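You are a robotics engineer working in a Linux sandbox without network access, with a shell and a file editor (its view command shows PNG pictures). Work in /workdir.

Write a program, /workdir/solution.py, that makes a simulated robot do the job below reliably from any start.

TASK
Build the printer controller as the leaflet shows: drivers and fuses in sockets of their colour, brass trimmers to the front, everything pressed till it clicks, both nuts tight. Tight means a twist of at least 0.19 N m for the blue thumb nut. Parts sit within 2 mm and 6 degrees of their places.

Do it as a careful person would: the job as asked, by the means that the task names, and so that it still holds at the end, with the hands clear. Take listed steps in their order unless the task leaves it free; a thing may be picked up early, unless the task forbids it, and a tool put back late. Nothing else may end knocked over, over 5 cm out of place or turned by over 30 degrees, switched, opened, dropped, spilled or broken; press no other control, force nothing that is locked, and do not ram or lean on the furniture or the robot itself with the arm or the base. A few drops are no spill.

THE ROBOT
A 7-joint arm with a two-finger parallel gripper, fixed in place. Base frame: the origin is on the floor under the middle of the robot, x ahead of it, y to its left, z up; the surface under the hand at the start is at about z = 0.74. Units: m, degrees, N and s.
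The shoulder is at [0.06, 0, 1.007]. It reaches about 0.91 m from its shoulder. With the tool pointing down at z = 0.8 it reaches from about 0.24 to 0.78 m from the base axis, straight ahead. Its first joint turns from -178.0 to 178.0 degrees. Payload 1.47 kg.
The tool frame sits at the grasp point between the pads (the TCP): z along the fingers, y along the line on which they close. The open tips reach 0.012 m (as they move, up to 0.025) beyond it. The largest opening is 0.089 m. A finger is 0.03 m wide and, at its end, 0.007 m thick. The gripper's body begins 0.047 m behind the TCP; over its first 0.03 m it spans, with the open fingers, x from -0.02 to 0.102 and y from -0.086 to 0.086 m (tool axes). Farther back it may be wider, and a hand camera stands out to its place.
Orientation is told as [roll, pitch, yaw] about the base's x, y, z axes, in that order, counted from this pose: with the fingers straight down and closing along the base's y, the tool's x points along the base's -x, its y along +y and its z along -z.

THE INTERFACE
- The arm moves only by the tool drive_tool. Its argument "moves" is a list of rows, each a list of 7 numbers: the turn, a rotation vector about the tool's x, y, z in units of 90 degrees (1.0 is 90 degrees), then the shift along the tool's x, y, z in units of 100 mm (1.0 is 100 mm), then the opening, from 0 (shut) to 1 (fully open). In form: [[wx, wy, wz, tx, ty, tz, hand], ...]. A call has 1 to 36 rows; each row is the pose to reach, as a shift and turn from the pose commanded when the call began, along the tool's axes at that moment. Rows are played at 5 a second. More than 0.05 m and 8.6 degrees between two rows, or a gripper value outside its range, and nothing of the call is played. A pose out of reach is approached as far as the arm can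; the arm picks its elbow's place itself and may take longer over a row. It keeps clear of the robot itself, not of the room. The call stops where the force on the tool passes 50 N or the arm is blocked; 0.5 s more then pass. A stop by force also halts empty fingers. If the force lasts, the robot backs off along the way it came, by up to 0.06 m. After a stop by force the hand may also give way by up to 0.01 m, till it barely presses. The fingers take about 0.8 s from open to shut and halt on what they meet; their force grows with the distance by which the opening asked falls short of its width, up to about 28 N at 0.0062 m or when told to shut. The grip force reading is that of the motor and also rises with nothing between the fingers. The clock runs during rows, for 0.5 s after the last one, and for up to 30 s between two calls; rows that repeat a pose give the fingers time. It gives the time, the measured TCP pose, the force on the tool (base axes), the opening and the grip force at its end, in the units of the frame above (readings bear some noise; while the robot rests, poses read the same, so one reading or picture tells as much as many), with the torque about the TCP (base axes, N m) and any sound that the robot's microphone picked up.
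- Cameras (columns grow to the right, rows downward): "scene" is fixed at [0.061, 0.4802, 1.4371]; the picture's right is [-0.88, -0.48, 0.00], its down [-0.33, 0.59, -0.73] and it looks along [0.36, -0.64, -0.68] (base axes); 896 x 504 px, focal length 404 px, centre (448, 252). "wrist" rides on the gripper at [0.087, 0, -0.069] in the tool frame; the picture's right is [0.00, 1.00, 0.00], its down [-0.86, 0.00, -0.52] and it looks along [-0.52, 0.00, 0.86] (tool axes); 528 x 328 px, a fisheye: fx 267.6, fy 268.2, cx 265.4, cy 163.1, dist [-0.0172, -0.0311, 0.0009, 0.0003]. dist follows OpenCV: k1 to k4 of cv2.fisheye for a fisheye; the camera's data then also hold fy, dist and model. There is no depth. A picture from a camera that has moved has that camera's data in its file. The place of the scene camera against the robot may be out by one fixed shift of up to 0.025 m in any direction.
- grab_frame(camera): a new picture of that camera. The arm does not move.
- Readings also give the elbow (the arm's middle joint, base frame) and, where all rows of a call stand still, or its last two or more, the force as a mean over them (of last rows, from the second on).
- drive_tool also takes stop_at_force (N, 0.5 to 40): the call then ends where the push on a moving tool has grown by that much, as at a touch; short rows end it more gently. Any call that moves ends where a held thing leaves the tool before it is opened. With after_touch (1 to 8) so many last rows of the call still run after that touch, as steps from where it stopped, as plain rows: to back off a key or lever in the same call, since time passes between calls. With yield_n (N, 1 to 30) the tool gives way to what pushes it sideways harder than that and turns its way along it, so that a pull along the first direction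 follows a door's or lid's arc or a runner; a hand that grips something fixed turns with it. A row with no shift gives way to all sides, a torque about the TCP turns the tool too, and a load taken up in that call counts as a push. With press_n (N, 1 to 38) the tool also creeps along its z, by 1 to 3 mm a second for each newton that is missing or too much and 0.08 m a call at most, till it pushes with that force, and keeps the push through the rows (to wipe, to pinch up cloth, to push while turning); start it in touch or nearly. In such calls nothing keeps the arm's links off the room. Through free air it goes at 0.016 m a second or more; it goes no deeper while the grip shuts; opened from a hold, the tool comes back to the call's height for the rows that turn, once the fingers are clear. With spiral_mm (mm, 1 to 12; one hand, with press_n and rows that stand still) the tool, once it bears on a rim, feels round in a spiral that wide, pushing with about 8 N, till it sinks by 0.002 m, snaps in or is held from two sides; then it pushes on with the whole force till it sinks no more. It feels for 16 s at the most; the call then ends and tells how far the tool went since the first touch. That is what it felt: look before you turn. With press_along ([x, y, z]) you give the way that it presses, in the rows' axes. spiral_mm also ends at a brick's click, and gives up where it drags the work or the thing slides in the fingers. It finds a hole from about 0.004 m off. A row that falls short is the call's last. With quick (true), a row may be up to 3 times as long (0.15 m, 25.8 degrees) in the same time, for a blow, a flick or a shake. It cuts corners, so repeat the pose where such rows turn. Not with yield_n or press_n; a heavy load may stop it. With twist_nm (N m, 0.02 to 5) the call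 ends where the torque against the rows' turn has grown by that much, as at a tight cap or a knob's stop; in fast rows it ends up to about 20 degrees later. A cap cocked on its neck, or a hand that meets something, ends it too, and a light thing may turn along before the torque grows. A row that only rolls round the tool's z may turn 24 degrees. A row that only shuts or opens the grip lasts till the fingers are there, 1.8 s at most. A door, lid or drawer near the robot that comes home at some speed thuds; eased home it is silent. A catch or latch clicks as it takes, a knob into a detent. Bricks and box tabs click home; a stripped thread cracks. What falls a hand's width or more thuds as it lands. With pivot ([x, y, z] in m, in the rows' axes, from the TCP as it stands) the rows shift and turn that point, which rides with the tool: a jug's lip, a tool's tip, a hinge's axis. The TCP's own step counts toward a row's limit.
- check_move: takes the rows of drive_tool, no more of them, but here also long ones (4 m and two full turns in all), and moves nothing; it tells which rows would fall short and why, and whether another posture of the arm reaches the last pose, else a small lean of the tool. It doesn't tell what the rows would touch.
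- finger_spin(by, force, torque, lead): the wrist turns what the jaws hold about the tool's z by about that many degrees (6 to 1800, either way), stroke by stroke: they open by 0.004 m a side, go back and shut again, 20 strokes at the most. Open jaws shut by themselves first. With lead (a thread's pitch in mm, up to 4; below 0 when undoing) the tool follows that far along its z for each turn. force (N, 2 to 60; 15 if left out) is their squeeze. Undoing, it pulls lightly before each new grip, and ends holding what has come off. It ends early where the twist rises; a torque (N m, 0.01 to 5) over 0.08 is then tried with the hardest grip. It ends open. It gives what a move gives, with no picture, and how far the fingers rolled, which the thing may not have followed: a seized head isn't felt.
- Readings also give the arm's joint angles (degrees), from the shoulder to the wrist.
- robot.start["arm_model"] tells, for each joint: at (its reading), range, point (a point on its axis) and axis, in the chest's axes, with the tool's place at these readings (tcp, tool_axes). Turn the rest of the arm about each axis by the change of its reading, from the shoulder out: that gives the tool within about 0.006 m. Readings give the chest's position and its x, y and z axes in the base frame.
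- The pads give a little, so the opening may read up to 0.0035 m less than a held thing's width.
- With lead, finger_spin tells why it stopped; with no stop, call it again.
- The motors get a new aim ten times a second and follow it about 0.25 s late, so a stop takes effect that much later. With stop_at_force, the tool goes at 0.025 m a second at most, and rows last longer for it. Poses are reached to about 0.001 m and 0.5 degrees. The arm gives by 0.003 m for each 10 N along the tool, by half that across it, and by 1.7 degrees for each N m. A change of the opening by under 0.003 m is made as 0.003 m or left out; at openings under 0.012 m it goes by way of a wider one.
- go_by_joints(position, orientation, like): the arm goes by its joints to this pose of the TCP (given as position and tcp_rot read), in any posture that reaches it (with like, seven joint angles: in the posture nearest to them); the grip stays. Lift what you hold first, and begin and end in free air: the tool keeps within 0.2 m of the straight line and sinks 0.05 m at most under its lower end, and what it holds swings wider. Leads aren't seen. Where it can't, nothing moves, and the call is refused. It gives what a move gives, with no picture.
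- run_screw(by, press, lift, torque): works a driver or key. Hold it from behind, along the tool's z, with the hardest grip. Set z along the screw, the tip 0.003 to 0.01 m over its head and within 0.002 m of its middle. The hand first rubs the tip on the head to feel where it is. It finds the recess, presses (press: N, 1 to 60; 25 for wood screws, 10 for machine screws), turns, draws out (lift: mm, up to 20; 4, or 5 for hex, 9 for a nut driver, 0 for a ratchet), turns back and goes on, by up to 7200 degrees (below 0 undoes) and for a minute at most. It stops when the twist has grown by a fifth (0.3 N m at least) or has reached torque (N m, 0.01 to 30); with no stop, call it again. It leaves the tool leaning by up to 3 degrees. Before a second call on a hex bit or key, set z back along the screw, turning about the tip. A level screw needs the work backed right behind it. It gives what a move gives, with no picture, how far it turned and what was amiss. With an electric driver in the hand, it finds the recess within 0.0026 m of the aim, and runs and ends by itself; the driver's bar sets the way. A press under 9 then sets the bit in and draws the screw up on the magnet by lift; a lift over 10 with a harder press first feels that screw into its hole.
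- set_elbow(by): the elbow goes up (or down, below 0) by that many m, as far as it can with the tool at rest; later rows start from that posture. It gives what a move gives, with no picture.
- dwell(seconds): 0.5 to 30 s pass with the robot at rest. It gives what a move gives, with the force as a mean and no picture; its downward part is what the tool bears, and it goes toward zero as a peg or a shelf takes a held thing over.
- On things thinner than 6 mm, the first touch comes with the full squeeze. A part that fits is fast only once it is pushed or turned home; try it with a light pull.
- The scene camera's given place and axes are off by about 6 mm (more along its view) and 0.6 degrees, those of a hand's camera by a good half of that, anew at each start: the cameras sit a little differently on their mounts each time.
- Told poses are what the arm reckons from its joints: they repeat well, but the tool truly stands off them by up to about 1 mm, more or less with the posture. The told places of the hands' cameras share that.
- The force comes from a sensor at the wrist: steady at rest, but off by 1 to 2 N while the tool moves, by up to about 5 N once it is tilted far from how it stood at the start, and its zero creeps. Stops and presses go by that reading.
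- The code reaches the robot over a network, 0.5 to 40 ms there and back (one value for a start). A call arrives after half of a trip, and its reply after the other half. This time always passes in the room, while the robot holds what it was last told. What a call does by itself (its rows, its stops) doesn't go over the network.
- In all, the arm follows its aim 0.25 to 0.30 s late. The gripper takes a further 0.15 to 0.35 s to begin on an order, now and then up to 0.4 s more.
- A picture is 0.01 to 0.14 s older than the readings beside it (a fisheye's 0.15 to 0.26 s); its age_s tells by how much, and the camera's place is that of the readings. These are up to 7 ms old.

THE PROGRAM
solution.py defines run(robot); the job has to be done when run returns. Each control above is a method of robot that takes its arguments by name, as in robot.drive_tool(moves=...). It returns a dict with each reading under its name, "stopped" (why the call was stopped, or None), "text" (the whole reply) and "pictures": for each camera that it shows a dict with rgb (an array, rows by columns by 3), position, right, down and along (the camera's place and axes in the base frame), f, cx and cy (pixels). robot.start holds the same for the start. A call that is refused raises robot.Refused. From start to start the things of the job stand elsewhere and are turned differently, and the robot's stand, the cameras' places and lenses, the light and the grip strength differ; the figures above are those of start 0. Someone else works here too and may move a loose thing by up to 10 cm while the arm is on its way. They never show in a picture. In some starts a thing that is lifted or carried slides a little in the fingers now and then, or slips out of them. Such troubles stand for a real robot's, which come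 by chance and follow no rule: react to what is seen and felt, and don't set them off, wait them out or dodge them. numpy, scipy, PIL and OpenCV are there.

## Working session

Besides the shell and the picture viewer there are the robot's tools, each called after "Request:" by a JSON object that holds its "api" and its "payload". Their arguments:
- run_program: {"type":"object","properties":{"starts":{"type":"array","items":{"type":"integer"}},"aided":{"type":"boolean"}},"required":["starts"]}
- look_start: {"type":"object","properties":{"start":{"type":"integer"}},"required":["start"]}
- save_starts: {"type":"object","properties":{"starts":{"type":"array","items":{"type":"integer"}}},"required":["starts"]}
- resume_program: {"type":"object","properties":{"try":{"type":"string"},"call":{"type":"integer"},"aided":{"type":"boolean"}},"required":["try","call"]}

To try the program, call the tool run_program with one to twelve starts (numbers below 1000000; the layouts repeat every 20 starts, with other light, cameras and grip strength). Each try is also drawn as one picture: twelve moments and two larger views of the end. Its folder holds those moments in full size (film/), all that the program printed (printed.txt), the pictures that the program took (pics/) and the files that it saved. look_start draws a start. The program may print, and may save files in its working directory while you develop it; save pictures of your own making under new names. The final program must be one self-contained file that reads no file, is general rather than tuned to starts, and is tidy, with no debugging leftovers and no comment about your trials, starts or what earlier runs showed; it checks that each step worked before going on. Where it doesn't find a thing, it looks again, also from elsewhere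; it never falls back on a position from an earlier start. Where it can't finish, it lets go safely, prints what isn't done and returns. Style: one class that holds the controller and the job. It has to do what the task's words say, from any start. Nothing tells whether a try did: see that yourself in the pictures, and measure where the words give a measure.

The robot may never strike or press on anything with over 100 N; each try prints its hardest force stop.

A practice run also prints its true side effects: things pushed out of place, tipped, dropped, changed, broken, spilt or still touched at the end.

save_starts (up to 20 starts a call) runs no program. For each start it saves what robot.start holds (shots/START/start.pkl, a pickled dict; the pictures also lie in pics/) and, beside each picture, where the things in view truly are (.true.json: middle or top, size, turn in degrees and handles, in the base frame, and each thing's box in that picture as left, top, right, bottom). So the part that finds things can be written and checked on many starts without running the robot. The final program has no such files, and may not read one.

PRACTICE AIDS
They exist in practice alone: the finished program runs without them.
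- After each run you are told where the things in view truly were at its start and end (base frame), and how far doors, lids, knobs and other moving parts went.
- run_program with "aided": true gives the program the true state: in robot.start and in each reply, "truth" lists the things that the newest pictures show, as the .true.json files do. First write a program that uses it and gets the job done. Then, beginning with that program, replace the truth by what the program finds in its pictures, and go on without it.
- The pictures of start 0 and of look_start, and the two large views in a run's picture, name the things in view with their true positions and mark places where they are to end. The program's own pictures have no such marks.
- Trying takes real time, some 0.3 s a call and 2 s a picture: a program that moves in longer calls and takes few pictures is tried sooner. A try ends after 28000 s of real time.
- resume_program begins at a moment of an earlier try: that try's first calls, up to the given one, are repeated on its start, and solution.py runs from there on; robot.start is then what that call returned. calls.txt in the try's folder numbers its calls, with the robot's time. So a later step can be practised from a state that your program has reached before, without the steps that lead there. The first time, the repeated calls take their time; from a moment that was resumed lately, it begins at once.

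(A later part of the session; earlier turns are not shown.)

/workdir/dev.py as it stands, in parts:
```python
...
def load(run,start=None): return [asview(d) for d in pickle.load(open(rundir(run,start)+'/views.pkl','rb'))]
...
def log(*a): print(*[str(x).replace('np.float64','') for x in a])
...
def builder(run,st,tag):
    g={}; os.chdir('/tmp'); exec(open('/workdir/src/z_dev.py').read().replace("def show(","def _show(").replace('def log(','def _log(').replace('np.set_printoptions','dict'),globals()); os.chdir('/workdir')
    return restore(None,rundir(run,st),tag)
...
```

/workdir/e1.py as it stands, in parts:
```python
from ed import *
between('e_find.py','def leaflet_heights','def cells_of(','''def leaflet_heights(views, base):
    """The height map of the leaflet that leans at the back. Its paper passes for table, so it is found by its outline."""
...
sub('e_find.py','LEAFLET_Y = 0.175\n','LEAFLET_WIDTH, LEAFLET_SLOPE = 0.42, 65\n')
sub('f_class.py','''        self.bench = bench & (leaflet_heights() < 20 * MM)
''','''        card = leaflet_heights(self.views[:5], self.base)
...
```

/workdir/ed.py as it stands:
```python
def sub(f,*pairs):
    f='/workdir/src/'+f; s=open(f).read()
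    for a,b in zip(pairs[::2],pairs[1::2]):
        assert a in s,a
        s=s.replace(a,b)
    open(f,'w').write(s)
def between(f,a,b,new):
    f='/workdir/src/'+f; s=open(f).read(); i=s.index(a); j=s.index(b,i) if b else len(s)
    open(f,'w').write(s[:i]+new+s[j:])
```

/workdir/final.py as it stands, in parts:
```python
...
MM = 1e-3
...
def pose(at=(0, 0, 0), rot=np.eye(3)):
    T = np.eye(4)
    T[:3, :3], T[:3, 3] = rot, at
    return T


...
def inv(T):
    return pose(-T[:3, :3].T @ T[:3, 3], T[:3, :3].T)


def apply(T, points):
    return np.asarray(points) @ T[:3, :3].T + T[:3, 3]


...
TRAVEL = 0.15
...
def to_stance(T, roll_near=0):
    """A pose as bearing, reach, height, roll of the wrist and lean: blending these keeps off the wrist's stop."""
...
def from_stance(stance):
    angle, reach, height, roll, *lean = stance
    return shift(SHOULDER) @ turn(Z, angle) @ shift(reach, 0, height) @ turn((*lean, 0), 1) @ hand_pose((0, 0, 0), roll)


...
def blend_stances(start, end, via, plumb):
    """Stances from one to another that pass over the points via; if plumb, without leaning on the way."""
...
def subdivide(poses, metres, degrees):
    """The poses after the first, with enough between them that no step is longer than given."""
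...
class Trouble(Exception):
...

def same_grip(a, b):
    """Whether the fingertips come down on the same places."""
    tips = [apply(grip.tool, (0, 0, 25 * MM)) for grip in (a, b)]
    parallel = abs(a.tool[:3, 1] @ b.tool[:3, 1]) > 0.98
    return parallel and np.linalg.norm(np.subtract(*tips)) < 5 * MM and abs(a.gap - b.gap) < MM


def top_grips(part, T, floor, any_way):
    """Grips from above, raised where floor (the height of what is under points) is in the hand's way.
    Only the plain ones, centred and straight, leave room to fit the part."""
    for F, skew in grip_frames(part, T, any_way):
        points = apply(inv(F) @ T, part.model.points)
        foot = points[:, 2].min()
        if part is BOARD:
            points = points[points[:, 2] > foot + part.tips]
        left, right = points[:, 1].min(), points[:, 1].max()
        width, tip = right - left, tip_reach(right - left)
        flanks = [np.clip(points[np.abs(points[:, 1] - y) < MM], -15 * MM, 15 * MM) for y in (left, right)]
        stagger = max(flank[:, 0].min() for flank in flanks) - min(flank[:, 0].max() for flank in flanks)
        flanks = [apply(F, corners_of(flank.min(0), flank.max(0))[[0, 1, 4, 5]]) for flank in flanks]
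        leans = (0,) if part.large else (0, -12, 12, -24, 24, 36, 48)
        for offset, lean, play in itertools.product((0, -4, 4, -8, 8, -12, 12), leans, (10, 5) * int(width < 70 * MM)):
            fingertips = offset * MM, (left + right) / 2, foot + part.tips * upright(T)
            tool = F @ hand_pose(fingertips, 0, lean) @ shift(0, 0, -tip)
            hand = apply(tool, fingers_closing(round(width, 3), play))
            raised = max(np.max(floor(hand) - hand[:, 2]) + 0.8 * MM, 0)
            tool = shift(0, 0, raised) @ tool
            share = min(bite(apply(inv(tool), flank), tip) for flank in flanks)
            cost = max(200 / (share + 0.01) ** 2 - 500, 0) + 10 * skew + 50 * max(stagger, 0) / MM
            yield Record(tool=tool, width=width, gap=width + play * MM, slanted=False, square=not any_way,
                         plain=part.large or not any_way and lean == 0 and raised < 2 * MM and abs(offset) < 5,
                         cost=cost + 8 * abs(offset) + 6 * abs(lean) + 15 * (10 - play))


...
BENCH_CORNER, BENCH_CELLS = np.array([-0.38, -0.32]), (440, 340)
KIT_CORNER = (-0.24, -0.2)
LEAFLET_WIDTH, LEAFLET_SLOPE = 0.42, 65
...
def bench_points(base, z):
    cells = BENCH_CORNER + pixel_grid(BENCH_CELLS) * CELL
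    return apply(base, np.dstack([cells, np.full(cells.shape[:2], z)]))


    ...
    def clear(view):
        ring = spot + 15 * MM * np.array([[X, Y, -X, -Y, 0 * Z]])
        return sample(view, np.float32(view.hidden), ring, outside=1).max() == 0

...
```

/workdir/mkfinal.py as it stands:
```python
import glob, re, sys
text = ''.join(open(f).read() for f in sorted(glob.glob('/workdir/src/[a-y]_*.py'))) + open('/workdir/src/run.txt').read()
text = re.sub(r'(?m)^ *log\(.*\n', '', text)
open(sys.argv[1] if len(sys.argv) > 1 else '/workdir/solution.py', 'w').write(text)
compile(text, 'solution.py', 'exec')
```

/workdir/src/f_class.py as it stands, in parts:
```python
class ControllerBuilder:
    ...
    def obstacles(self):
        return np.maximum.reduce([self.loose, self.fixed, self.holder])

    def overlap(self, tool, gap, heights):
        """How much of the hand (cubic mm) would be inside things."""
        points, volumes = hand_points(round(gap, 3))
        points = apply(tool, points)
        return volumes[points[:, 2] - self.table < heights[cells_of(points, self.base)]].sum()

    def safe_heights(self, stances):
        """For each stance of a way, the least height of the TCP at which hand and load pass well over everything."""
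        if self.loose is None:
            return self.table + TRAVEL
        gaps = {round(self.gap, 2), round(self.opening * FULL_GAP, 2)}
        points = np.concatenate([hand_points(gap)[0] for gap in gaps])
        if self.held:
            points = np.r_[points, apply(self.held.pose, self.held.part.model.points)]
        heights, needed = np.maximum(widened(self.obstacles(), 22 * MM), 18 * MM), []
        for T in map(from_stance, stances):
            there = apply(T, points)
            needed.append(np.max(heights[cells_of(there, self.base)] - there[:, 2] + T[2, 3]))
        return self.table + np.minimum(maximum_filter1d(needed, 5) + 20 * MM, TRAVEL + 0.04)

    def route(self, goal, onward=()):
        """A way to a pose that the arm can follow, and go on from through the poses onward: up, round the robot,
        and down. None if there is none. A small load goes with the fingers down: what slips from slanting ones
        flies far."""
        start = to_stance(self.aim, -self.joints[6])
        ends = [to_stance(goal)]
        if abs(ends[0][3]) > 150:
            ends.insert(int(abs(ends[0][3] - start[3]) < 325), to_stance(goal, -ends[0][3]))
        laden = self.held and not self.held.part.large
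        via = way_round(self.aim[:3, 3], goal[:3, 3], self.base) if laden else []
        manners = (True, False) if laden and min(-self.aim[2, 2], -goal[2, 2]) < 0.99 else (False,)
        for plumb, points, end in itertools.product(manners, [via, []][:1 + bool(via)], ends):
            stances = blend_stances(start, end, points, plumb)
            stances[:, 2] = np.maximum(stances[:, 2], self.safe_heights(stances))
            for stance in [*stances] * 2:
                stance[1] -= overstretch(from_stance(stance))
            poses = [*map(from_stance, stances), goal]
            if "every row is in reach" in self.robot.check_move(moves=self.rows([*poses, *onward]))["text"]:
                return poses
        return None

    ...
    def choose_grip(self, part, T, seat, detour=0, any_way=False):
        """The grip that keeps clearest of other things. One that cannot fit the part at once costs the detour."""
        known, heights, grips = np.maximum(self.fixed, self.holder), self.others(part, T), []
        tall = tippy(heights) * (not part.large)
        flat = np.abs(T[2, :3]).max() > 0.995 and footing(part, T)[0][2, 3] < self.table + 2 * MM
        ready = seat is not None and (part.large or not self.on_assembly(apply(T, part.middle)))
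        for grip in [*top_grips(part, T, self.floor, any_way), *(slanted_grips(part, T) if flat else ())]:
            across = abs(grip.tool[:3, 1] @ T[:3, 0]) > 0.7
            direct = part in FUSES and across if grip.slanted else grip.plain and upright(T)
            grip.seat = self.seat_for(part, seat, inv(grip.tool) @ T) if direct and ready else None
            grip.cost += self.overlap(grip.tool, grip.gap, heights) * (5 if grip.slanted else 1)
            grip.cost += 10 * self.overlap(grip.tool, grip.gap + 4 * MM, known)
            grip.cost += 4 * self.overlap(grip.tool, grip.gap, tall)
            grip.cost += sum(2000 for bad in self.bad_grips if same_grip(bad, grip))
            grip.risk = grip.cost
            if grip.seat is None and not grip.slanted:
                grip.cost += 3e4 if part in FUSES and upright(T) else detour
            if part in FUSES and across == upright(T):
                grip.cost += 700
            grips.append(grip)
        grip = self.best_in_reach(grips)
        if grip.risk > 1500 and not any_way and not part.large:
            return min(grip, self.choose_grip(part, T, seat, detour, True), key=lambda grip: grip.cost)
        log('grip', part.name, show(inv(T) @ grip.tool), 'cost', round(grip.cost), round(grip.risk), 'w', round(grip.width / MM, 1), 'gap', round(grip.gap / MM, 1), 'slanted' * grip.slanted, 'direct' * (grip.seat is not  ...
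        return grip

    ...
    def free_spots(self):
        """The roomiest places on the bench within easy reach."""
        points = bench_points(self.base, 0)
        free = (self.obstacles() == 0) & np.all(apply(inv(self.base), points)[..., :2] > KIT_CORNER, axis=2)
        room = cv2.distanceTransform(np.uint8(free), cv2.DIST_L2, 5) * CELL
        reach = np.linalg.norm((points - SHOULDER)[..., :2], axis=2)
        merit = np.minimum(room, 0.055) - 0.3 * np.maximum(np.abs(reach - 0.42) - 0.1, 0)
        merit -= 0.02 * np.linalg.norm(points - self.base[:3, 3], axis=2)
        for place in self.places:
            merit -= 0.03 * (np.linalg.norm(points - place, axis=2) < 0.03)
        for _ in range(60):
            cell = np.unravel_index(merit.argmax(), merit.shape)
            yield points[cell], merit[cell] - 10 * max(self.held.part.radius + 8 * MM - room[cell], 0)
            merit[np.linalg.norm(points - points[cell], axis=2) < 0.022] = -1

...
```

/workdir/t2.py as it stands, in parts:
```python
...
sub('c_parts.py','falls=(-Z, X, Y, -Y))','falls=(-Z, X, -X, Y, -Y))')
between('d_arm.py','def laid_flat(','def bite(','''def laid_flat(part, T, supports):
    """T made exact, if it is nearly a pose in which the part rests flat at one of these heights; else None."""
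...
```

```bash
cd /workdir; python3 - <<'E'
from ed import sub
sub('e_find.py', 'KIT_CORNER = (-0.24, -0.2)', 'KIT_LOW, KIT_HIGH = (-0.24, -0.2), (0.28, 0.22)')
sub('f_class.py',
'''        """The roomiest places on the bench within easy reach."""
        points = bench_points(self.base, 0)
        free = (self.obstacles() == 0) & np.all(apply(inv(self.base), points)[..., :2] > KIT_CORNER, axis=2)
''',
'''        """The roomiest places within easy reach, in the part of the bench that is the kit's own."""
        points = bench_points(self.base, 0)
        local = apply(inv(self.base), points)[..., :2]
        free = (self.obstacles() == 0) & np.all((local > KIT_LOW) & (local < KIT_HIGH), axis=2)
''',
'''        if self.loose is None:
            return self.table + TRAVEL
''',
'''        if self.loose is None:
            return np.full(len(stances), self.table + TRAVEL)
''',
'''        return self.table + np.minimum(maximum_filter1d(needed, 5) + 20 * MM, TRAVEL + 0.04)
''',
'''        return self.table + np.array(needed) + 20 * MM
''',
'''        and down. None if there is none. A small load goes with the fingers down: what slips from slanting ones
        flies far."""
''',
'''        and down. None if there is none. What is too tall to pass over is passed on the robot's side. A small load
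        goes with the fingers down: what slips from slanting ones flies far."""
''',
'''        for plumb, points, end in itertools.product(manners, [via, []][:1 + bool(via)], ends):
            stances = blend_stances(start, end, points, plumb)
            stances[:, 2] = np.maximum(stances[:, 2], self.safe_heights(stances))
''',
'''        inside = [from_stance((angle, min(reach, 0.5), 0, 0, 0, 0))[:3, 3] for angle, reach, *_ in (start, ends[0])]
        highest = self.table + TRAVEL + 0.04
        for plumb, points, end in itertools.product(manners, [via, []][:1 + bool(via)], ends):
            stances = blend_stances(start, end, points, plumb)
            if np.any(((needed := self.safe_heights(stances)) > np.maximum(stances[:, 2], highest))[1:-1]):
                log('inside', round(needed.max() - self.table, 3), np.round(start), np.round(end))
                needed = self.safe_heights(stances := blend_stances(start, end, inside, plumb))
            stances[:, 2] = np.maximum(stances[:, 2], np.minimum(maximum_filter1d(needed, 5), highest))
''',
'if same_grip(bad, grip))', 'if same_grip(bad, grip, part.large))')
sub('d_arm.py',
'''def same_grip(a, b):
    """Whether the fingertips come down on the same places."""
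    tips = [apply(grip.tool, (0, 0, 25 * MM)) for grip in (a, b)]
    parallel = abs(a.tool[:3, 1] @ b.tool[:3, 1]) > 0.98
    return parallel and np.linalg.norm(np.subtract(*tips)) < 5 * MM and abs(a.gap - b.gap) < MM
''',
'''def same_grip(a, b, roughly):
    """Whether the fingertips come down on the same places."""
    tips = [apply(grip.tool, (0, 0, 25 * MM)) for grip in (a, b)]
    alike = abs(a.tool[:3, 1] @ b.tool[:3, 1]) > 0.98 and (roughly or abs(a.gap - b.gap) < MM)
    return alike and np.linalg.norm(np.subtract(*tips)) < (10 if roughly else 5) * MM
''',
'''        leans = (0,) if part.large else (0, -12, 12, -24, 24, 36, 48)
        for offset, lean, play in itertools.product((0, -4, 4, -8, 8, -12, 12), leans, (10, 5) * int(width < 70 * MM)):
''',
'''        offsets = (0, -4, 4, -8, 8, -12, 12) + (-16, 16) * int(part.large)
        leans = (0,) if part.large else (0, -12, 12, -24, 24, 36, 48)
        for offset, lean, play in itertools.product(offsets, leans, (10, 5) * int(width < 70 * MM)):
''')
E
python3 mkfinal.py final.py; python3 lint.py final.py; awk 'length>120' final.py; sed -n 88,160p src/e_find.py; cat dev.py | head -75
```

```text
unused top ['run']
unused fields ['then']

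CELL = 2 * MM
BENCH_CORNER, BENCH_CELLS = np.array([-0.38, -0.32]), (440, 340)
KIT_LOW, KIT_HIGH = (-0.24, -0.2), (0.28, 0.22)
LEAFLET_WIDTH, LEAFLET_SLOPE = 0.42, 65
LEVELS = np.array([2, 6, 10, 14, 19, 25, 33, 43, 55, 70, 88, 108, 130]) * MM


def table_tone(views, base):
    """The colour that prevails round the base."""
    points = bench_points(base, 0)[60:260:4, 80:330:4]
    seen = [sample(view, tones(view.rgb), points)[sample(view, np.float32(~view.hidden), points) > 0.9]
            for view in views]
    return np.median(np.concatenate(seen), axis=0)


def bare_table(view, usual):
    """The pixels that show the table: large smooth patches of its colour, at least in part as bright as usual."""
    tone = blur(tones(view.rgb), 0.9)
    slope = np.sqrt(sum((np.gradient(tone, axis=axis) ** 2).mean(2) for axis in (0, 1)))
    grey = (tone - usual).mean(2)
    alike = (np.abs(tone - usual - grey[..., None]).max(2) < 0.13) & (np.abs(grey) < 0.7) & ~view.hidden
    if not alike.any():
        return alike
    smooth = alike & ~grow(slope > 0.012 + 1.5 * np.percentile(slope[alike], 35), 1)
    _, patch, stats, _ = cv2.connectedComponentsWithStats(np.uint8(smooth), connectivity=4)
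    area, plain = stats[:, cv2.CC_STAT_AREA], np.bincount(patch.ravel(), ((grey < 0.3) & (grey > -0.5)).ravel())
    return grow(smooth & ((area > 1200) & (plain > 0.1 * area))[patch], 2) & ~view.hidden


def colourless(view, usual):
    """The view with everything of a strong colour left out."""
    coloured = np.ptp(blur(tones(view.rgb), 0.9) - usual, axis=2) > 0.5
    return Record(**{**vars(view), "hidden": view.hidden | coloured})


def bench_points(base, z):
    cells = BENCH_CORNER + pixel_grid(BENCH_CELLS) * CELL
    return apply(base, np.dstack([cells, np.full(cells.shape[:2], z)]))


def height_map(views, base):
    """How high things may stand on each cell, and the cells of the bench. Space is empty where a fifth of
    the views see the table through it."""
    masks = [np.dstack([view.bare, ~view.hidden]).astype(np.float32) for view in views]
    heights = np.zeros(BENCH_CELLS[::-1], np.float32)
    for z, above in zip(LEVELS, np.r_[LEVELS[1:], 0.2]):
        points = bench_points(base, z)
        bare, seen = sum((sample(view, mask, points) > 0.5) * 1 for view, mask in zip(views, masks)).transpose(2, 0, 1)
        if z == LEVELS[0]:
            stats = cv2.connectedComponentsWithStats(np.uint8(~grow(bare <= 0.7 * seen, 3)))[2][1:]
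            left, top, width, depth, _ = stats[stats[:, cv2.CC_STAT_AREA].argmax()]
            bench = np.zeros(bare.shape, bool)
            bench[max(top - 2, 0):top + depth + 2, max(left - 2, 0):left + width + 2] = True
        heights[(bare < np.maximum(seen / 5, 1)) & (seen > 0) & bench & (heights > z - 20 * MM)] = (z + above) / 2
    return heights, bench


def carved(heights, views, base, usual):
    """A height map less the space through which any of these views sees the table."""
    masks, left = [np.float32(bare_table(view, usual)) for view in views], np.zeros_like(heights)
    for z, above in zip(LEVELS, np.r_[LEVELS[1:], 0.2]):
        points = bench_points(base, z)
        bare = np.any([sample(view, mask, points) > 0.99 for view, mask in zip(views, masks)], axis=0)
        left[~bare & (left > z - 20 * MM)] = (z + above) / 2
    return np.minimum(heights, widened(left, 2 * MM))


def leaflet_heights(views, base):
    """The height map of the leaflet that leans at the back, found by its outline: its paper passes for table."""
    def outline(inset):
        foot = [(x, inset, 0) for x in np.linspace(-0.2, 0.2, 24)]
        sides = [(s * (LEAFLET_WIDTH / 2 - inset), up, 0) for s in SIDES for up in np.linspace(0.01, 0.06, 6)]
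import os; os.environ["OPENBLAS_NUM_THREADS"]="1"
import pickle,sys,time,json,glob
for _f in sorted(glob.glob('/workdir/src/[a-y]_*.py')): exec(compile(open(_f).read(),_f,'exec'))
np.set_printoptions(precision=2,suppress=True,linewidth=190)
from vw import grid,label
def asview(d):
    v=Record(**d); v.rgb=v.rgb.astype(np.float32)/255; v.hidden=hidden_by_hand(v,2); return v
def rundir(run,start=None): return sorted(glob.glob(f'/workdir/runs/{run}_start{"*" if start is None else start}'))[0]
def load(run,start=None): return [asview(d) for d in pickle.load(open(rundir(run,start)+'/views.pkl','rb'))]
def picview(p,tool,gap,corr=np.eye(4),name=''):
    told=pose(p['position'],Rotation.from_matrix(np.c_[p['right'],p['down'],p['along']]).as_matrix())
    return asview(dict(camera=told@corr,focal=np.array([p['f'],p['fy']]),centre=np.array([p['cx'],p['cy']]),lens=np.r_[p['dist'][::-1],1],size=(528,328),rgb=p['rgb'],softness=0.85,tool=tool,gap=gap,name=name))
def oldload(run):
    C=pickle.load(open('/workdir/cal3.pkl','rb'))[1]
    return [picview(s['pic'],pose(s['p'],s['R']),s['gap'],C,s['name']) for s in pickle.load(open(rundir(run)+'/shots.pkl','rb')) if 'fy' in s['pic']]
def startview(s):
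    st=pickle.load(open(f'/workdir/shots/{s}/start.pkl','rb'))
    return picview(st['pictures']['wrist'],pose(st['position'],Rotation.from_euler('xyz',st['tcp_rot'],degrees=True).as_matrix()@np.diag([-1,1,-1])),st['finger_gap'])
def truth(s): return json.load(open(f'/workdir/shots/{s%20}/pics/000_scene.true.json'))['things']
def u8(rgb,g=1): return np.ascontiguousarray(np.clip(rgb[...,::-1]*255*g,0,255).astype(np.uint8))
def overlay(v,items,window=None,k=4,raw=False,margin=8):
    if window is None: window=window_round(v,apply(items[0][1],items[0][0].points),margin)
    l,t,r,b=window
    im=cv2.resize(v.rgb[t:b,l:r,::-1],None,fx=k,fy=k,interpolation=cv2.INTER_CUBIC)
    im=np.clip(im*235/max(np.percentile(im,99.5),0.25),0,255).astype(np.uint8)
    if not raw:
      for m,T in items:
        f=m.shade[draw(v,m,T,window,k)]
        e=(f!=np.roll(f,1,0))|(f!=np.roll(f,1,1)); im[e]=(0.4*im[e]+0.6*np.array([0,255,255])).astype(np.uint8)
    return np.ascontiguousarray(im[::-1,::-1] if v.lens is not None else im)
def pad(im,w,h):
    s=min(1,w/im.shape[1],h/im.shape[0]); im=cv2.resize(im,None,fx=s,fy=s,interpolation=cv2.INTER_AREA) if s<1 else im
    o=np.zeros((h,w,3),np.uint8); o[:im.shape[0],:im.shape[1]]=im[:h,:w]; return o
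def show(T): return np.round(np.r_[T[:3,3]*1000,Rotation.from_matrix(T[:3,:3]).as_euler('xyz',degrees=True)],1).tolist()
def P(x,y,z,yaw): return shift(x*MM,y*MM,z*MM)@turn(Z,yaw)
def surveyed(run,st):
    base,mount=pickle.load(open(rundir(run,st)+'/cal.pkl','rb'))[:2]
    vs=[v for v in load(run,st) if 'survey' in v.name or 'listcomp' in v.name]
    for v in vs: v.camera=v.tool@mount; v.hidden=hidden_by_hand(v,2)
    return base,vs
PB={p.name.replace(' driver',' stepper driver').replace('heat sink','small heat sink').replace('terminal','green terminal'):p for p in SMALL_PARTS}
def state(run,st,tag):
    d=pickle.load(open(f'{rundir(run,st)}/state_{tag}.pkl','rb'))
    for k in ('loose','fixed','holder')[:2+('holder' in d)]: d[k]=cv2.imdecode(d[k],-1).astype(np.float32)/1e5
    return Record(**d)
ALL={p.name:p for p in [BOARD,COVER,*SMALL_PARTS]}
def R6(x,y,z,a,b,c): return pose(np.array([x,y,z])*MM,Rotation.from_euler('xyz',[a,b,c],degrees=True).as_matrix())
def crop(v,p,items,h=45,k=3,raw=False):
    u=project(v,p); l,t=int(np.clip(u[0]-h,0,528-2*h)),int(np.clip(u[1]-h,0,328-2*h))
    return overlay(v,items,(l,t,l+2*h,t+2*h),k=k,raw=raw)
def log(*a): print(*[str(x).replace('np.float64','') for x in a])
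def sheet(ims,cols=3,w=None,h=None,name='a'):
    w=w or max(i.shape[1] for i in ims); h=h or max(i.shape[0] for i in ims)
    ims=[pad(i,w,h) for i in ims]
    while len(ims)%cols: ims.append(ims[0]*0)
    cv2.imwrite(f'/workdir/v/{name}.png',np.vstack([np.hstack(ims[i:i+cols]) for i in range(0,len(ims),cols)]))
def builder(run,st,tag):
    g={}; os.chdir('/tmp'); exec(open('/workdir/src/z_dev.py').read().replace("def show(","def _show(").replace('def log(','def _log(').replace('np.set_printoptions','dict'),globals()); os.chdir('/workdir')
    return restore(None,rundir(run,st),tag)
def samples(run='030',starts=(61,65,68,72)):
    import re
    for st in starts:
        V=load(run,st); base=state(run,st,0).base
        Ps=[v for v in V if 'portraits' in v.name]; sets=[Ps[i:i+5] for i in range(0,len(Ps),5)]; lines=open(rundir(run,st)+'/log.txt').read().split('==== checkpoint')
        for chunk in lines:
            m=re.search(r'SAMPLE (\d+) (.*?) (\d+) \[',chunk)
            if not m or 'INJECTED' not in chunk: continue
            i,name,n=int(m[1]),m[2],int(m[3]); k=[s[0].number for s in sets].index(n)
            if st==61 and i>10: continue
            def tr(vs): return {(t['name'],tuple(t['centre'])):t for v in vs for t in v.truth or [] if isinstance(t,dict) and 'centre' in t and name.split()[0] in t['name'] and name.split()[-1] in t['name']}
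            old=tr(sets[k-1]); new=[t for key,t in tr(sets[k]).items() if all(np.linalg.norm(np.subtract(key[1],o[1]))>0.003 for o in old)]
            new=min(new,key=lambda t:np.linalg.norm(t['centre']-base[:3,3]),default=None)
            fitted=[j for j in (0,2,4,5,7,16) if j<i and not (st==72 and j==5)]
            yield Record(st=st,step=i,part=ALL[name],before=sets[k-1],after=sets[k],base=base,truth=new,fitted=fitted,at=None if new is None else apply(inv(base),new['centre'])/MM)
def SS(): return [Record(**{**s,'part':ALL[s['part']]}) for s in pickle.load(open('/tmp/S.pkl','rb'))]
```

```bash
cd /workdir; sed -i 's/min(reach, 0.5), 0, 0, 0, 0/min(reach, 0.45), 0, 0, 0, 0/' src/f_class.py; cat > t.py <<'E'
from dev import *
import dev
class Fake:
    def check_move(self, moves):
        assert len(moves) <= 36, len(moves)
        return {'text': 'every row is in reach'}
def worst(b, poses):
    H = b.obstacles(); H = np.where(H > 0.135, H, 0)
    return max(b.overlap(T, FULL_GAP, H) for T in subdivide([b.aim, *poses], 0.01, 5))
hits = []
def mylog(*a): hits.append(a)
for st in (222, 228, 229, 238, 223):
    b = builder('053', st, 1); b.robot = Fake(); dev.log = mylog; b.held = None
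    if st == 222:
        seq = []
        for f in sorted(glob.glob('runs/054_start262/pics/*_wrist.json'), key=lambda f: int(f.split('/')[-1].split('_')[0])):
            n = int(f.split('/')[-1].split('_')[0])
            if 2130 < n < 2560:
                p = json.load(open(f)); seq.append((n, pose(p['position'], Rotation.from_matrix(np.c_[p['right'], p['down'], p['along']]).as_matrix()) @ inv(b.told_mount)))
    else: seq = [(v.number, v.tool) for v in load('053', st)][25:]
    k = 0
    for (n, A), (m, B) in zip(seq, seq[1:]):
        b.aim = b.tool = A; b.joints = [0] * 6 + [-to_stance(A)[3]]; hits.clear()
        poses = b.route(B); w = worst(b, poses)
        if hits or w: print(st, n, m, hits[:1], round(w)); k += 1
    print(st, len(seq), 'moves', k)
E
python3 t.py
```

```text
222 2134 2140 [('inside', np.float64(0.201), array([-31.,   1.,   1.,  91., -15.,  -0.]), array([-31.,   1.,   1., -29., -10., -17.]))] 11827
222 2140 2145 [] 782
222 2145 2151 [('inside', np.float64(0.202), array([-31.,   1.,   1., -29., -10., -17.]), array([-32.,   1.,   1.,  91., -15.,  -0.]))] 15896
222 2151 2157 [('inside', np.float64(0.205), array([-32.,   1.,   1.,  91., -15.,  -0.]), array([ -18.,    1.,    1., -102.,   15.,   -3.]))] 15065
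222 2157 2163 [('inside', np.float64(0.244), array([ -18.,    1.,    1., -102.,   15.,   -3.]), array([-16.,   1.,   1., -13.,  -9., -39.]))] 0
222 2163 2168 [('inside', np.float64(0.2), array([-16.,   1.,   1., -13.,  -9., -39.]), array([ 37.,   0.,   1., -67.,   0.,  -0.]))] 0
222 2174 2179 [('inside', np.float64(0.202), array([34.,  0.,  1., 86., -0.,  0.]), array([-62.,   0.,   1.,  62.,  18.,  -9.]))] 0
222 2179 2185 [('inside', np.float64(0.197), array([-62.,   0.,   1.,  62.,  18.,  -9.]), array([-68.,   0.,   1., -82.,  15.,   2.]))] 0
222 2185 2190 [('inside', np.float64(0.207), array([-68.,   0.,   1., -82.,  15.,   2.]), array([ -36.,    0.,    1., -114.,  -36.,   16.]))] 0
222 2190 2195 [('inside', np.float64(0.206), array([ -36.,    0.,    1., -114.,  -36.,   16.]), array([-55.,   0.,   1., -95.,  15.,  -1.]))] 0
222 2195 2201 [('inside', np.float64(0.201), array([-55.,   0.,   1., -95.,  15.,  -1.]), array([-62.,   0.,   1.,  32.,  11., -17.]))] 0
222 2207 2213 [('inside', np.float64(0.196), array([ -68.,    0.,    1., -112.,   14.,   -6.]), array([-64.,   0.,   1.,  34.,  12., -16.]))] 0
222 2213 2219 [('inside', np.float64(0.196), array([-64.,   0.,   1.,  34.,  12., -16.]), array([ -70.,    0.,    1., -110.,   14.,   -5.]))] 0
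222 2219 2226 [('inside', np.float64(0.201), array([ -70.,    0.,    1., -110.,   14.,   -5.]), array([  11.,    0.,    1., -136.,    4.,   -4.]))] 0
222 2268 2273 [('inside', np.float64(0.203), array([-28.,   1.,   1.,  28.,  12., -22.]), array([-37.,   0.,   1.,  38.,  15., -20.]))] 0
222 2303 2308 [('inside', np.float64(0.203), array([ 64.,   0.,   1., -64., -22., -11.]), array([ 50.,   0.,   1., -49., -19., -16.]))] 0
222 2325 2334 [('inside', np.float64(0.196), array([-55.,   0.,   1.,  56.,  21., -14.]), array([-63.,   0.,   1.,  63.,  18.,  -9.]))] 0
222 2334 2340 [('inside', np.float64(0.198), array([-63.,   0.,   1.,  63.,  18.,  -9.]), array([-68.,   0.,   1., -82.,  15.,   2.]))] 0
222 2340 2346 [('inside', np.float64(0.201), array([-68.,   0.,   1., -82.,  15.,   2.]), array([-48.,   0.,   1., 108., -14.,  -5.]))] 0
222 2346 2352 [('inside', np.float64(0.206), array([-48.,   0.,   1., 108., -14.,  -5.]), array([ -63.,    0.,    1., -147.,    8.,  -12.]))] 0
222 2357 2363 [('inside', np.float64(0.204), array([ -65.,    0.,    1., -116.,    0.,   -0.]), array([-55.,   0.,   1., 116., -13.,  -7.]))] 0
222 2363 2369 [('inside', np.float64(0.201), array([-55.,   0.,   1., 116., -13.,  -7.]), array([-72.,   0.,   1., -48.,  11.,  10.]))] 0
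222 2369 2374 [('inside', np.float64(0.2), array([-72.,   0.,   1., -48.,  11.,  10.]), array([-69.,   0.,   1.,  69.,  19.,  -7.]))] 0
222 2374 2379 [('inside', np.float64(0.202), array([-69.,   0.,   1.,  69.,  19.,  -7.]), array([-47.,   0.,   1., 107.,   0.,  -0.]))] 297
222 2379 2385 [('inside', np.float64(0.208), array([-47.,   0.,   1., 107.,   0.,  -0.]), array([-47.,   0.,   1., -73., -19.,  -6.]))] 0
222 2385 2391 [('inside', np.float64(0.213), array([-47.,   0.,   1., -73., -19.,  -6.]), array([-43.,   0.,   1., 133., -11., -10.]))] 0
222 2391 2397 [('inside', np.float64(0.213), array([-43.,   0.,   1., 133., -11., -10.]), array([-47.,   0.,   1., -73., -19.,  -6.]))] 0
222 2397 2403 [('inside', np.float64(0.204), array([-47.,   0.,   1., -73., -19.,  -6.]), array([ -67.,    0.,    1., -112.,   14.,   -6.]))] 0
222 2403 2408 [('inside', np.float64(0.202), array([ -67.,    0.,    1., -112.,   14.,   -6.]), array([-60.,   0.,   1.,  -1.,   0., -20.]))] 0
222 2408 2414 [('inside', np.float64(0.21), array([-60.,   0.,   1.,  -1.,   0., -20.]), array([-53.,   0.,   1., 143.,  -9., -12.]))] 0
222 2414 2420 [('inside', np.float64(0.2), array([-53.,   0.,   1., 143.,  -9., -12.]), array([ -67.,    0.,    1., -112.,   14.,   -6.]))] 0
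222 2420 2425 [('inside', np.float64(0.201), array([ -67.,    0.,    1., -112.,   14.,   -6.]), array([ -17.,    1.,    1., -133.,   11.,  -10.]))] 3504
222 2425 2431 [('inside', np.float64(0.239), array([ -17.,    1.,    1., -133.,   11.,  -10.]), array([-18.,   1.,   1.,  78.,  19.,  -4.]))] 2503
222 2431 2436 [('inside', np.float64(0.247), array([-18.,   1.,   1.,  78.,  19.,  -4.]), array([-13.,   1.,   1., 163.,  -4., -14.]))] 0
222 2436 2446 [('inside', np.float64(0.241), array([-13.,   1.,   1., 163.,  -4., -14.]), array([ -18.,    1.,    1., -102.,   15.,   -3.]))] 0
222 2468 2473 [('inside', np.float64(0.201), array([ -17.,    0.,    1., -163.,    4.,  -15.]), array([ -66.,    0.,    1., -114.,   14.,   -6.]))] 0
222 2473 2479 [('inside', np.float64(0.198), array([ -66.,    0.,    1., -114.,   14.,   -6.]), array([-62.,   0.,   1.,  62.,  18.,  -9.]))] 0
222 2479 2488 [('inside', np.float64(0.201), array([-62.,   0.,   1.,  62.,  18.,  -9.]), array([-48.,   0.,   1., 107., -14.,  -4.]))] 0
222 2488 2494 [('inside', np.float64(0.205), array([-48.,   0.,   1., 107., -14.,  -4.]), array([-60.,   0.,   1., -30.,   0.,  -0.]))] 0
222 2494 2500 [('inside', np.float64(0.205), array([-60.,   0.,   1., -30.,   0.,  -0.]), array([-43.,   0.,   1., -47., -29., -27.]))] 0
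222 2500 2505 [('inside', np.float64(0.199), array([-43.,   0.,   1., -47., -29., -27.]), array([-61.,   0.,   1., -89.,  15.,  -0.]))] 0
222 2505 2511 [('inside', np.float64(0.202), array([-61.,   0.,   1., -89.,  15.,  -0.]), array([-42.,   0.,   1.,  42., -10.,  11.]))] 0
222 2511 2516 [('inside', np.float64(0.203), array([-42.,   0.,   1.,  42., -10.,  11.]), array([-53.,   0.,   1., -37.,   0.,   0.]))] 0
222 2516 2522 [('inside', np.float64(0.286), array([-53.,   0.,   1., -37.,   0.,   0.]), array([ 28.,   1.,   1., 121., -13.,  -8.]))] 0
222 2539 2552 [('inside', np.float64(0.314), array([ 28.,   1.,   1., 121., -13.,  -8.]), array([ -17.,    1.,    1., -102.,   13.,   -3.]))] 0
222 2552 2557 [('inside', np.float64(0.258), array([ -17.,    1.,    1., -102.,   13.,   -3.]), array([-17.,   1.,   1., -13.,  -7., -39.]))] 845
222 74 moves 46
228 47 48 [('inside', np.float64(0.203), array([ 45.,   1.,   1.,   0.,   0., -25.]), array([ 30.,   1.,   1.,  15.,   7., -25.]))] 0
228 48 49 [('inside', np.float64(0.203), array([ 30.,   1.,   1.,  15.,   7., -25.]), array([ 26.,   0.,   1.,  19.,   8., -23.]))] 0
228 49 50 [('inside', np.float64(0.203), array([ 26.,   0.,   1.,  19.,   8., -23.]), array([ 45.,   0.,   1.,  -0.,  -0., -25.]))] 0
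228 57 58 [('inside', np.float64(0.194), array([ 45.,   0.,   1.,   0.,   0., -25.]), array([ 17.,   0.,   1.,  28.,  12., -22.]))] 0
228 58 59 [('inside', np.float64(0.2), array([ 17.,   0.,   1.,  28.,  12., -22.]), array([62.,  0.,  1., -2., -0.,  0.]))] 0
228 93 94 [('inside', np.float64(0.191), array([ 30.,   0.,   1.,  90., -15.,  -0.]), array([  34.,    0.,    1., -124.,  -17.,   11.]))] 0
228 94 95 [('inside', np.float64(0.197), array([  34.,    0.,    1., -124.,  -17.,   11.]), array([ 30.,   0.,   1., 138., -16., -18.]))] 0
228 170 171 [] 352
228 171 172 [] 352
228 185 186 [] 13519
228 186 187 [('inside', np.float64(0.202), array([ 36.,   1.,   1.,  24.,   8., -18.]), array([ 38.,   1.,   1., 142.,  -9., -12.]))] 11472
228 187 188 [('inside', np.float64(0.199), array([ 38.,   1.,   1., 142.,  -9., -12.]), array([ 38.,   1.,   1., -42., -32., -36.]))] 1197
228 168 moves 12
229 78 79 [('inside', np.float64(0.199), array([  23.,    1.,    1., -113.,   14.,   -6.]), array([ 27.,   1.,   1.,   2.,   2., -40.]))] 0
229 79 80 [('inside', np.float64(0.199), array([ 27.,   1.,   1.,   2.,   2., -40.]), array([  23.,    1.,    1., -113.,   14.,   -6.]))] 0
229 80 81 [('inside', np.float64(0.207), array([  23.,    1.,    1., -113.,   14.,   -6.]), array([ 30.,   1.,   1., 150.,  -8., -13.]))] 0
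229 81 82 [('inside', np.float64(0.201), array([ 30.,   1.,   1., 150.,  -8., -13.]), array([ 28.,   1.,   1.,   3.,   1., -20.]))] 0
229 82 83 [('inside', np.float64(0.193), array([ 28.,   1.,   1.,   3.,   1., -20.]), array([ 27.,   1.,   1.,  19.,  16., -45.]))] 493
229 83 84 [('inside', np.float64(0.207), array([ 27.,   1.,   1.,  19.,  16., -45.]), array([ 15.,   0.,   1., -15.,  -5., -19.]))] 493
229 86 87 [('inside', np.float64(0.196), array([ 14.,   0.,   1.,  77., -15.,   4.]), array([  10.,    0.,    1., -160.,    5.,  -14.]))] 0
229 87 88 [('inside', np.float64(0.196), array([  10.,    0.,    1., -160.,    5.,  -14.]), array([ 14.,   0.,   1.,  76., -12.,   3.]))] 0
229 139 140 [('inside', np.float64(0.204), array([ 71.,   0.,   1., -12.,   3.,  15.]), array([ 67.,   1.,   1., -37., -24., -32.]))] 123
229 140 141 [] 194
229 141 142 [('inside', np.float64(0.204), array([ 67.,   1.,   1., -37., -24., -32.]), array([ 73.,   1.,   1., -28., -12., -22.]))] 153
229 146 147 [('inside', np.float64(0.203), array([ 18.,   1.,   1.,  27.,  11., -22.]), array([ 10.,   1.,   1.,  34.,  14., -21.]))] 0
229 147 148 [('inside', np.float64(0.199), array([ 10.,   1.,   1.,  34.,  14., -21.]), array([ 26.,   0.,   1.,  19.,   8., -24.]))] 0
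229 152 153 [('inside', np.float64(0.203), array([ 91.,   0.,   1., -46., -18., -17.]), array([ 73.,   0.,   1., -28., -11., -22.]))] 0
229 155 156 [('inside', np.float64(0.192), array([ 17.,   0.,   1.,  28.,  12., -22.]), array([ -1.,   0.,   1.,  46.,  18., -17.]))] 0
229 156 157 [('inside', np.float64(0.206), array([ -1.,   0.,   1.,  46.,  18., -17.]), array([ 75.,   0.,   1., -45.,   0.,  -0.]))] 0
229 185 186 [('inside', np.float64(0.205), array([  9.,   0.,   1., -99., -39.,   6.]), array([ -3.,   0.,   1., -86.,  -0.,   0.]))] 0
229 186 187 [('inside', np.float64(0.205), array([ -3.,   0.,   1., -86.,  -0.,   0.]), array([  9.,   0.,   1., -99., -40.,   6.]))] 0
229 187 188 [('inside', np.float64(0.205), array([  9.,   0.,   1., -99., -40.,   6.]), array([ -3.,   0.,   1., -87.,   0.,  -0.]))] 0
229 188 189 [('inside', np.float64(0.199), array([ -3.,   0.,   1., -87.,   0.,  -0.]), array([  4.,   0.,   1., 116., -13.,  -6.]))] 0
229 189 190 [('inside', np.float64(0.201), array([  4.,   0.,   1., 116., -13.,  -6.]), array([ 5.,  0.,  1., 26., -7., 14.]))] 0
229 190 191 [('inside', np.float64(0.201), array([ 5.,  0.,  1., 26., -7., 14.]), array([ 1.,  0.,  1., 51., -0., -0.]))] 0
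229 191 192 [('inside', np.float64(0.198), array([ 1.,  0.,  1., 51., -0., -0.]), array([47.,  0.,  1., -2.,  0., -0.]))] 0
229 251 252 [('inside', np.float64(0.192), array([ 21.,   1.,   1., -21.,   0.,   0.]), array([ 20.,   1.,   1., 100., -15.,  -3.]))] 0
229 255 256 [('inside', np.float64(0.191), array([ 21.,   1.,   1., -21.,   0.,   0.]), array([ 20.,   1.,   1., 100., -15.,  -3.]))] 0
229 257 258 [('inside', np.float64(0.198), array([37.,  1.,  1., 83.,  0., -0.]), array([  39.,    1.,    1., -129.,   -0.,    0.]))] 1983
229 258 259 [('inside', np.float64(0.198), array([  39.,    1.,    1., -129.,   -0.,    0.]), array([ 38.,   1.,   1., 115.,   0.,  -0.]))] 352
229 236 moves 27
238 42 43 [('inside', np.float64(0.2), array([-37.,   0.,   1.,  67., -13.,   6.]), array([-44.,   0.,   1., 130., -19., -15.]))] 0
238 75 76 [('inside', np.float64(0.203), array([-34.,   1.,   1.,  34.,  14., -21.]), array([-43.,   0.,   1.,  43.,  17., -18.]))] 0
238 76 77 [('inside', np.float64(0.203), array([-43.,   0.,   1.,  43.,  17., -18.]), array([-28.,   0.,   1.,  28.,  12., -22.]))] 0
238 80 81 [] 1696
238 81 82 [('inside', np.float64(0.203), array([ 51.,   0.,   1., -50., -19., -16.]), array([ 27.,   0.,   1., -27., -11., -22.]))] 1080
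238 84 85 [('inside', np.float64(0.194), array([-42.,   0.,   1.,  42.,  17., -18.]), array([-58.,   0.,   1.,  58.,  21., -13.]))] 0
238 85 86 [('inside', np.float64(0.196), array([-58.,   0.,   1.,  58.,  21., -13.]), array([-38.,   0.,   1.,  38.,   0.,  -0.]))] 0
238 91 92 [('inside', np.float64(0.198), array([-34.,   0.,   1., -86., -20.,  -1.]), array([-38.,   0.,   1.,   8.,  -2.,  15.]))] 0
238 92 93 [('inside', np.float64(0.201), array([-38.,   0.,   1.,   8.,  -2.,  15.]), array([-33.,   0.,   1.,  63., -13.,   7.]))] 0
238 107 108 [('inside', np.float64(0.2), array([-11.,   1.,   1., 131., -11., -10.]), array([ -14.,    1.,    1., -150.,   12.,  -21.]))] 0
238 119 120 [('inside', np.float64(0.203), array([-34.,   1.,   1.,  34.,  14., -21.]), array([-43.,   0.,   1.,  43.,  17., -18.]))] 0
238 120 121 [('inside', np.float64(0.203), array([-43.,   0.,   1.,  43.,  17., -18.]), array([-28.,   0.,   1.,  28.,  12., -22.]))] 0
238 124 125 [] 1573
238 125 126 [('inside', np.float64(0.203), array([ 50.,   0.,   1., -50., -19., -16.]), array([ 27.,   0.,   1., -27., -11., -22.]))] 998
238 128 129 [('inside', np.float64(0.194), array([-42.,   0.,   1.,  42.,  17., -19.]), array([-58.,   0.,   1.,  58.,  21., -13.]))] 0
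238 129 130 [('inside', np.float64(0.208), array([-58.,   0.,   1.,  58.,  21., -13.]), array([ 14.,   0.,   1., -74.,  -0.,  -0.]))] 0
238 139 140 [('inside', np.float64(0.207), array([ -21.,    1.,    1., -129.,   12.,  -10.]), array([-47.,   1.,   1., 107., -15.,  -4.]))] 148
238 140 141 [] 320
238 141 142 [('inside', np.float64(0.208), array([-47.,   1.,   1., 107., -14.,  -4.]), array([-51.,   1.,   1.,  -9.,  -3., -20.]))] 568
238 142 143 [('inside', np.float64(0.208), array([-51.,   1.,   1.,  -9.,  -3., -20.]), array([-47.,   1.,   1., 107., -14.,  -4.]))] 356
238 143 144 [('inside', np.float64(0.2), array([-47.,   1.,   1., 107., -14.,  -4.]), array([-19.,   0.,   1.,  79.,  -0.,   0.]))] 119
238 152 153 [('inside', np.float64(0.201), array([-37.,   0.,   1., -23., -16., -37.]), array([-39.,   1.,   1.,   9.,  -2.,  15.]))] 0
238 153 154 [('inside', np.float64(0.201), array([-39.,   1.,   1.,   9.,  -2.,  15.]), array([-38.,   0.,   1.,  98., -15.,  -2.]))] 0
238 154 155 [('inside', np.float64(0.198), array([-38.,   0.,   1.,  98., -15.,  -2.]), array([-42.,   1.,   1., -78.,   0.,   0.]))] 0
238 157 158 [('inside', np.float64(0.199), array([-39.,   1.,   1., -81.,  -0.,  -0.]), array([-36.,   1.,   1.,  35.,  -8.,  12.]))] 0
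238 158 159 [('inside', np.float64(0.199), array([-36.,   1.,   1.,  35.,  -8.,  12.]), array([-37.,   0.,   1., 157.,  -6., -14.]))] 0
238 165 166 [('inside', np.float64(0.202), array([26.,  0.,  1.,  3., -1., 15.]), array([-53.,   1.,   1.,  -7.,  -2., -20.]))] 0
238 166 167 [('inside', np.float64(0.211), array([-53.,   1.,   1.,  -7.,  -2., -20.]), array([-49.,   1.,   1., 108., -14.,  -5.]))] 1714
238 167 168 [('inside', np.float64(0.211), array([-49.,   1.,   1., 108., -14.,  -5.]), array([-53.,   1.,   1.,  -7.,  -2., -20.]))] 1255
238 168 169 [('inside', np.float64(0.211), array([-53.,   1.,   1.,  -7.,  -2., -20.]), array([-49.,   1.,   1., 108., -14.,  -5.]))] 1714
238 169 170 [('inside', np.float64(0.202), array([-49.,   1.,   1., 108., -14.,  -5.]), array([-5.,  0.,  1., 65.,  0.,  0.]))] 1226
238 183 184 [('inside', np.float64(0.203), array([-34.,   1.,   1.,  34.,  14., -21.]), array([-43.,   0.,   1.,  43.,  17., -18.]))] 0
238 184 185 [('inside', np.float64(0.203), array([-43.,   0.,   1.,  43.,  17., -18.]), array([-28.,   0.,   1.,  28.,  12., -22.]))] 0
238 188 189 [] 1696
238 189 190 [('inside', np.float64(0.203), array([ 51.,   0.,   1., -50., -19., -16.]), array([ 27.,   0.,   1., -27., -11., -22.]))] 1080
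238 192 193 [('inside', np.float64(0.194), array([-42.,   0.,   1.,  42.,  17., -18.]), array([-58.,   0.,   1.,  58.,  21., -13.]))] 0
238 193 194 [('inside', np.float64(0.202), array([-58.,   0.,   1.,  58.,  21., -13.]), array([  3.,   1.,   1.,  27.,  18., -36.]))] 0
238 194 195 [('inside', np.float64(0.201), array([  3.,   1.,   1.,  27.,  18., -36.]), array([ 10.,   1.,   1., 110., -14.,  -5.]))] 0
238 195 196 [('inside', np.float64(0.201), array([ 10.,   1.,   1., 110., -14.,  -5.]), array([   2.,    1.,    1., -121.,   13.,   -8.]))] 0
238 196 197 [('inside', np.float64(0.195), array([   2.,    1.,    1., -121.,   13.,   -8.]), array([  6.,   1.,   1.,  -6.,  -2., -20.]))] 0
238 197 198 [('inside', np.float64(0.202), array([  6.,   1.,   1.,  -6.,  -2., -20.]), array([-26.,   1.,   1., -94., -20.,   1.]))] 0
238 198 199 [('inside', np.float64(0.191), array([-26.,   1.,   1., -94., -20.,   1.]), array([-29.,   1.,   1., 119., -13.,  -7.]))] 0
238 199 200 [('inside', np.float64(0.195), array([-29.,   1.,   1., 119., -13.,  -7.]), array([-26.,   1.,   1.,  56., -13.,   8.]))] 0
238 200 201 [('inside', np.float64(0.197), array([-26.,   1.,   1.,  56., -13.,   8.]), array([ -33.,    1.,    1., -146.,    8.,  -12.]))] 0
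238 260 261 [('inside', np.float64(0.198), array([-24.,   1.,   1.,  98.,  -0.,   0.]), array([ 10.,   0.,   1., -10.,  -0.,  -0.]))] 0
238 241 moves 45
223 43 44 [('inside', np.float64(0.203), array([ 20.,   0.,   1., 100., -15.,  -3.]), array([ 19.,   0.,   1.,  40., -16.,  18.]))] 493
223 44 45 [] 493
223 79 80 [('inside', np.float64(0.203), array([ 17.,   1.,   1.,  28.,  12., -22.]), array([ 33.,   0.,   1.,  12.,   5., -24.]))] 0
223 83 84 [] 369
223 84 85 [('inside', np.float64(0.203), array([ 91.,   0.,   1., -47., -18., -17.]), array([ 76.,   0.,   1., -31., -13., -21.]))] 123
223 87 88 [('inside', np.float64(0.203), array([ 28.,   0.,   1.,  17.,   8., -24.]), array([  8.,   0.,   1.,  37.,  15., -20.]))] 82
223 88 89 [('inside', np.float64(0.204), array([  8.,   0.,   1.,  37.,  15., -20.]), array([  19.,    1.,    1., -109.,  -38.,   13.]))] 41
223 89 90 [('inside', np.float64(0.203), array([  19.,    1.,    1., -109.,  -38.,   13.]), array([ 10.,   1.,   1., -70.,   0.,   0.]))] 0
223 90 91 [('inside', np.float64(0.2), array([ 10.,   1.,   1., -70.,   0.,   0.]), array([ 16.,   1.,   1.,  44., -10.,  11.]))] 89
223 91 92 [('inside', np.float64(0.202), array([ 16.,   1.,   1.,  44., -10.,  11.]), array([ 13.,   1.,   1., 137.,  -0.,   0.]))] 89
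223 92 93 [('inside', np.float64(0.197), array([ 13.,   1.,   1., 137.,  -0.,   0.]), array([69.,  1.,  1., 81., -0., -0.]))] 0
223 131 132 [('inside', np.float64(0.203), array([ 17.,   1.,   1.,  28.,  12., -22.]), array([ 33.,   0.,   1.,  12.,   5., -25.]))] 0
223 135 136 [] 492
223 136 137 [('inside', np.float64(0.203), array([ 91.,   0.,   1., -46., -18., -17.]), array([ 76.,   0.,   1., -31., -13., -21.]))] 246
223 139 140 [('inside', np.float64(0.203), array([ 28.,   0.,   1.,  17.,   7., -24.]), array([  8.,   0.,   1.,  37.,  15., -20.]))] 123
223 140 141 [('inside', np.float64(0.206), array([  8.,   0.,   1.,  37.,  15., -20.]), array([ 66.,   0.,   1., -36.,   0.,  -0.]))] 41
223 185 186 [('inside', np.float64(0.203), array([ 17.,   1.,   1.,  28.,  11., -22.]), array([ 33.,   0.,   1.,  12.,   5., -24.]))] 0
223 189 190 [] 615
223 190 191 [('inside', np.float64(0.203), array([ 91.,   0.,   1., -46., -18., -17.]), array([ 76.,   0.,   1., -31., -13., -21.]))] 369
223 193 194 [('inside', np.float64(0.203), array([ 28.,   0.,   1.,  17.,   8., -24.]), array([  8.,   0.,   1.,  37.,  15., -20.]))] 123
223 194 195 [('inside', np.float64(0.206), array([  8.,   0.,   1.,  37.,  15., -20.]), array([ 76.,   1.,   1., -46.,   0.,  -0.]))] 41
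223 223 moves 21
```

```bash
cd /workdir; python3 - <<'E'
from ed import sub
sub('f_class.py',
'''            if np.any(((needed := self.safe_heights(stances)) > np.maximum(stances[:, 2], highest))[1:-1]):
''',
'''            needed = self.safe_heights(stances)
            if np.any((needed > np.maximum(stances[:, 2], highest + 0.03))[1:-1]):
''')
E
sed -i 's/if hits or w: print(st, n, m, hits\[:1\], round(w)); k += 1/if hits: print(st, n, m, hits[0][1], round(w)); k += 1/' t.py; python3 t.py; grep -n "def route" -A32 src/f_class.py
```

```text
222 2157 2163 0.244 0
222 2425 2431 0.239 2503
222 2431 2436 0.247 0
222 2436 2446 0.241 0
222 2516 2522 0.286 0
222 2539 2552 0.314 0
222 2552 2557 0.258 845
222 74 moves 7
228 168 moves 0
229 236 moves 0
238 241 moves 0
223 223 moves 0
129:    def route(self, goal, onward=()):
130-        """A way to a pose that the arm can follow, and go on from through the poses onward: up, round the robot,
131-        and down. None if there is none. What is too tall to pass over is passed on the robot's side. A small load
132-        goes with the fingers down: what slips from slanting ones flies far."""
133-        start = to_stance(self.aim, -self.joints[6])
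134-        ends = [to_stance(goal)]
135-        if abs(ends[0][3]) > 150:
136-            ends.insert(int(abs(ends[0][3] - start[3]) < 325), to_stance(goal, -ends[0][3]))
137-        laden = self.held and not self.held.part.large
138-        via = way_round(self.aim[:3, 3], goal[:3, 3], self.base) if laden else []
139-        manners = (True, False) if laden and min(-self.aim[2, 2], -goal[2, 2]) < 0.99 else (False,)
140-        inside = [from_stance((angle, min(reach, 0.45), 0, 0, 0, 0))[:3, 3] for angle, reach, *_ in (start, ends[0])]
141-        highest = self.table + TRAVEL + 0.04
142-        for plumb, points, end in itertools.product(manners, [via, []][:1 + bool(via)], ends):
143-            stances = blend_stances(start, end, points, plumb)
144-            needed = self.safe_heights(stances)
145-            if np.any((needed > np.maximum(stances[:, 2], highest + 0.03))[1:-1]):
146-                log('inside', round(needed.max() - self.table, 3), np.round(start), np.round(end))
147-                needed = self.safe_heights(stances := blend_stances(start, end, inside, plumb))
148-            stances[:, 2] = np.maximum(stances[:, 2], np.minimum(maximum_filter1d(needed, 5), highest))
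149-            for stance in [*stances] * 2:
150-                stance[1] -= overstretch(from_stance(stance))
151-            poses = [*map(from_stance, stances), goal]
152-            if "every row is in reach" in self.robot.check_move(moves=self.rows([*poses, *onward]))["text"]:
153-                return poses
154-        return None
155-
156-    def swing(self, stance, wrist):
157-        """Goes by the joints to a stance, with the elbow upright and about these wrist angles; tells if it could."""
158-        goal = from_stance(stance)
159-        log('mend', np.round(self.joints), wrist)
160-        try:
161-            self.note(self.robot.go_by_joints(position=goal[:3, 3].tolist(), orientation=angles_of(goal),
```

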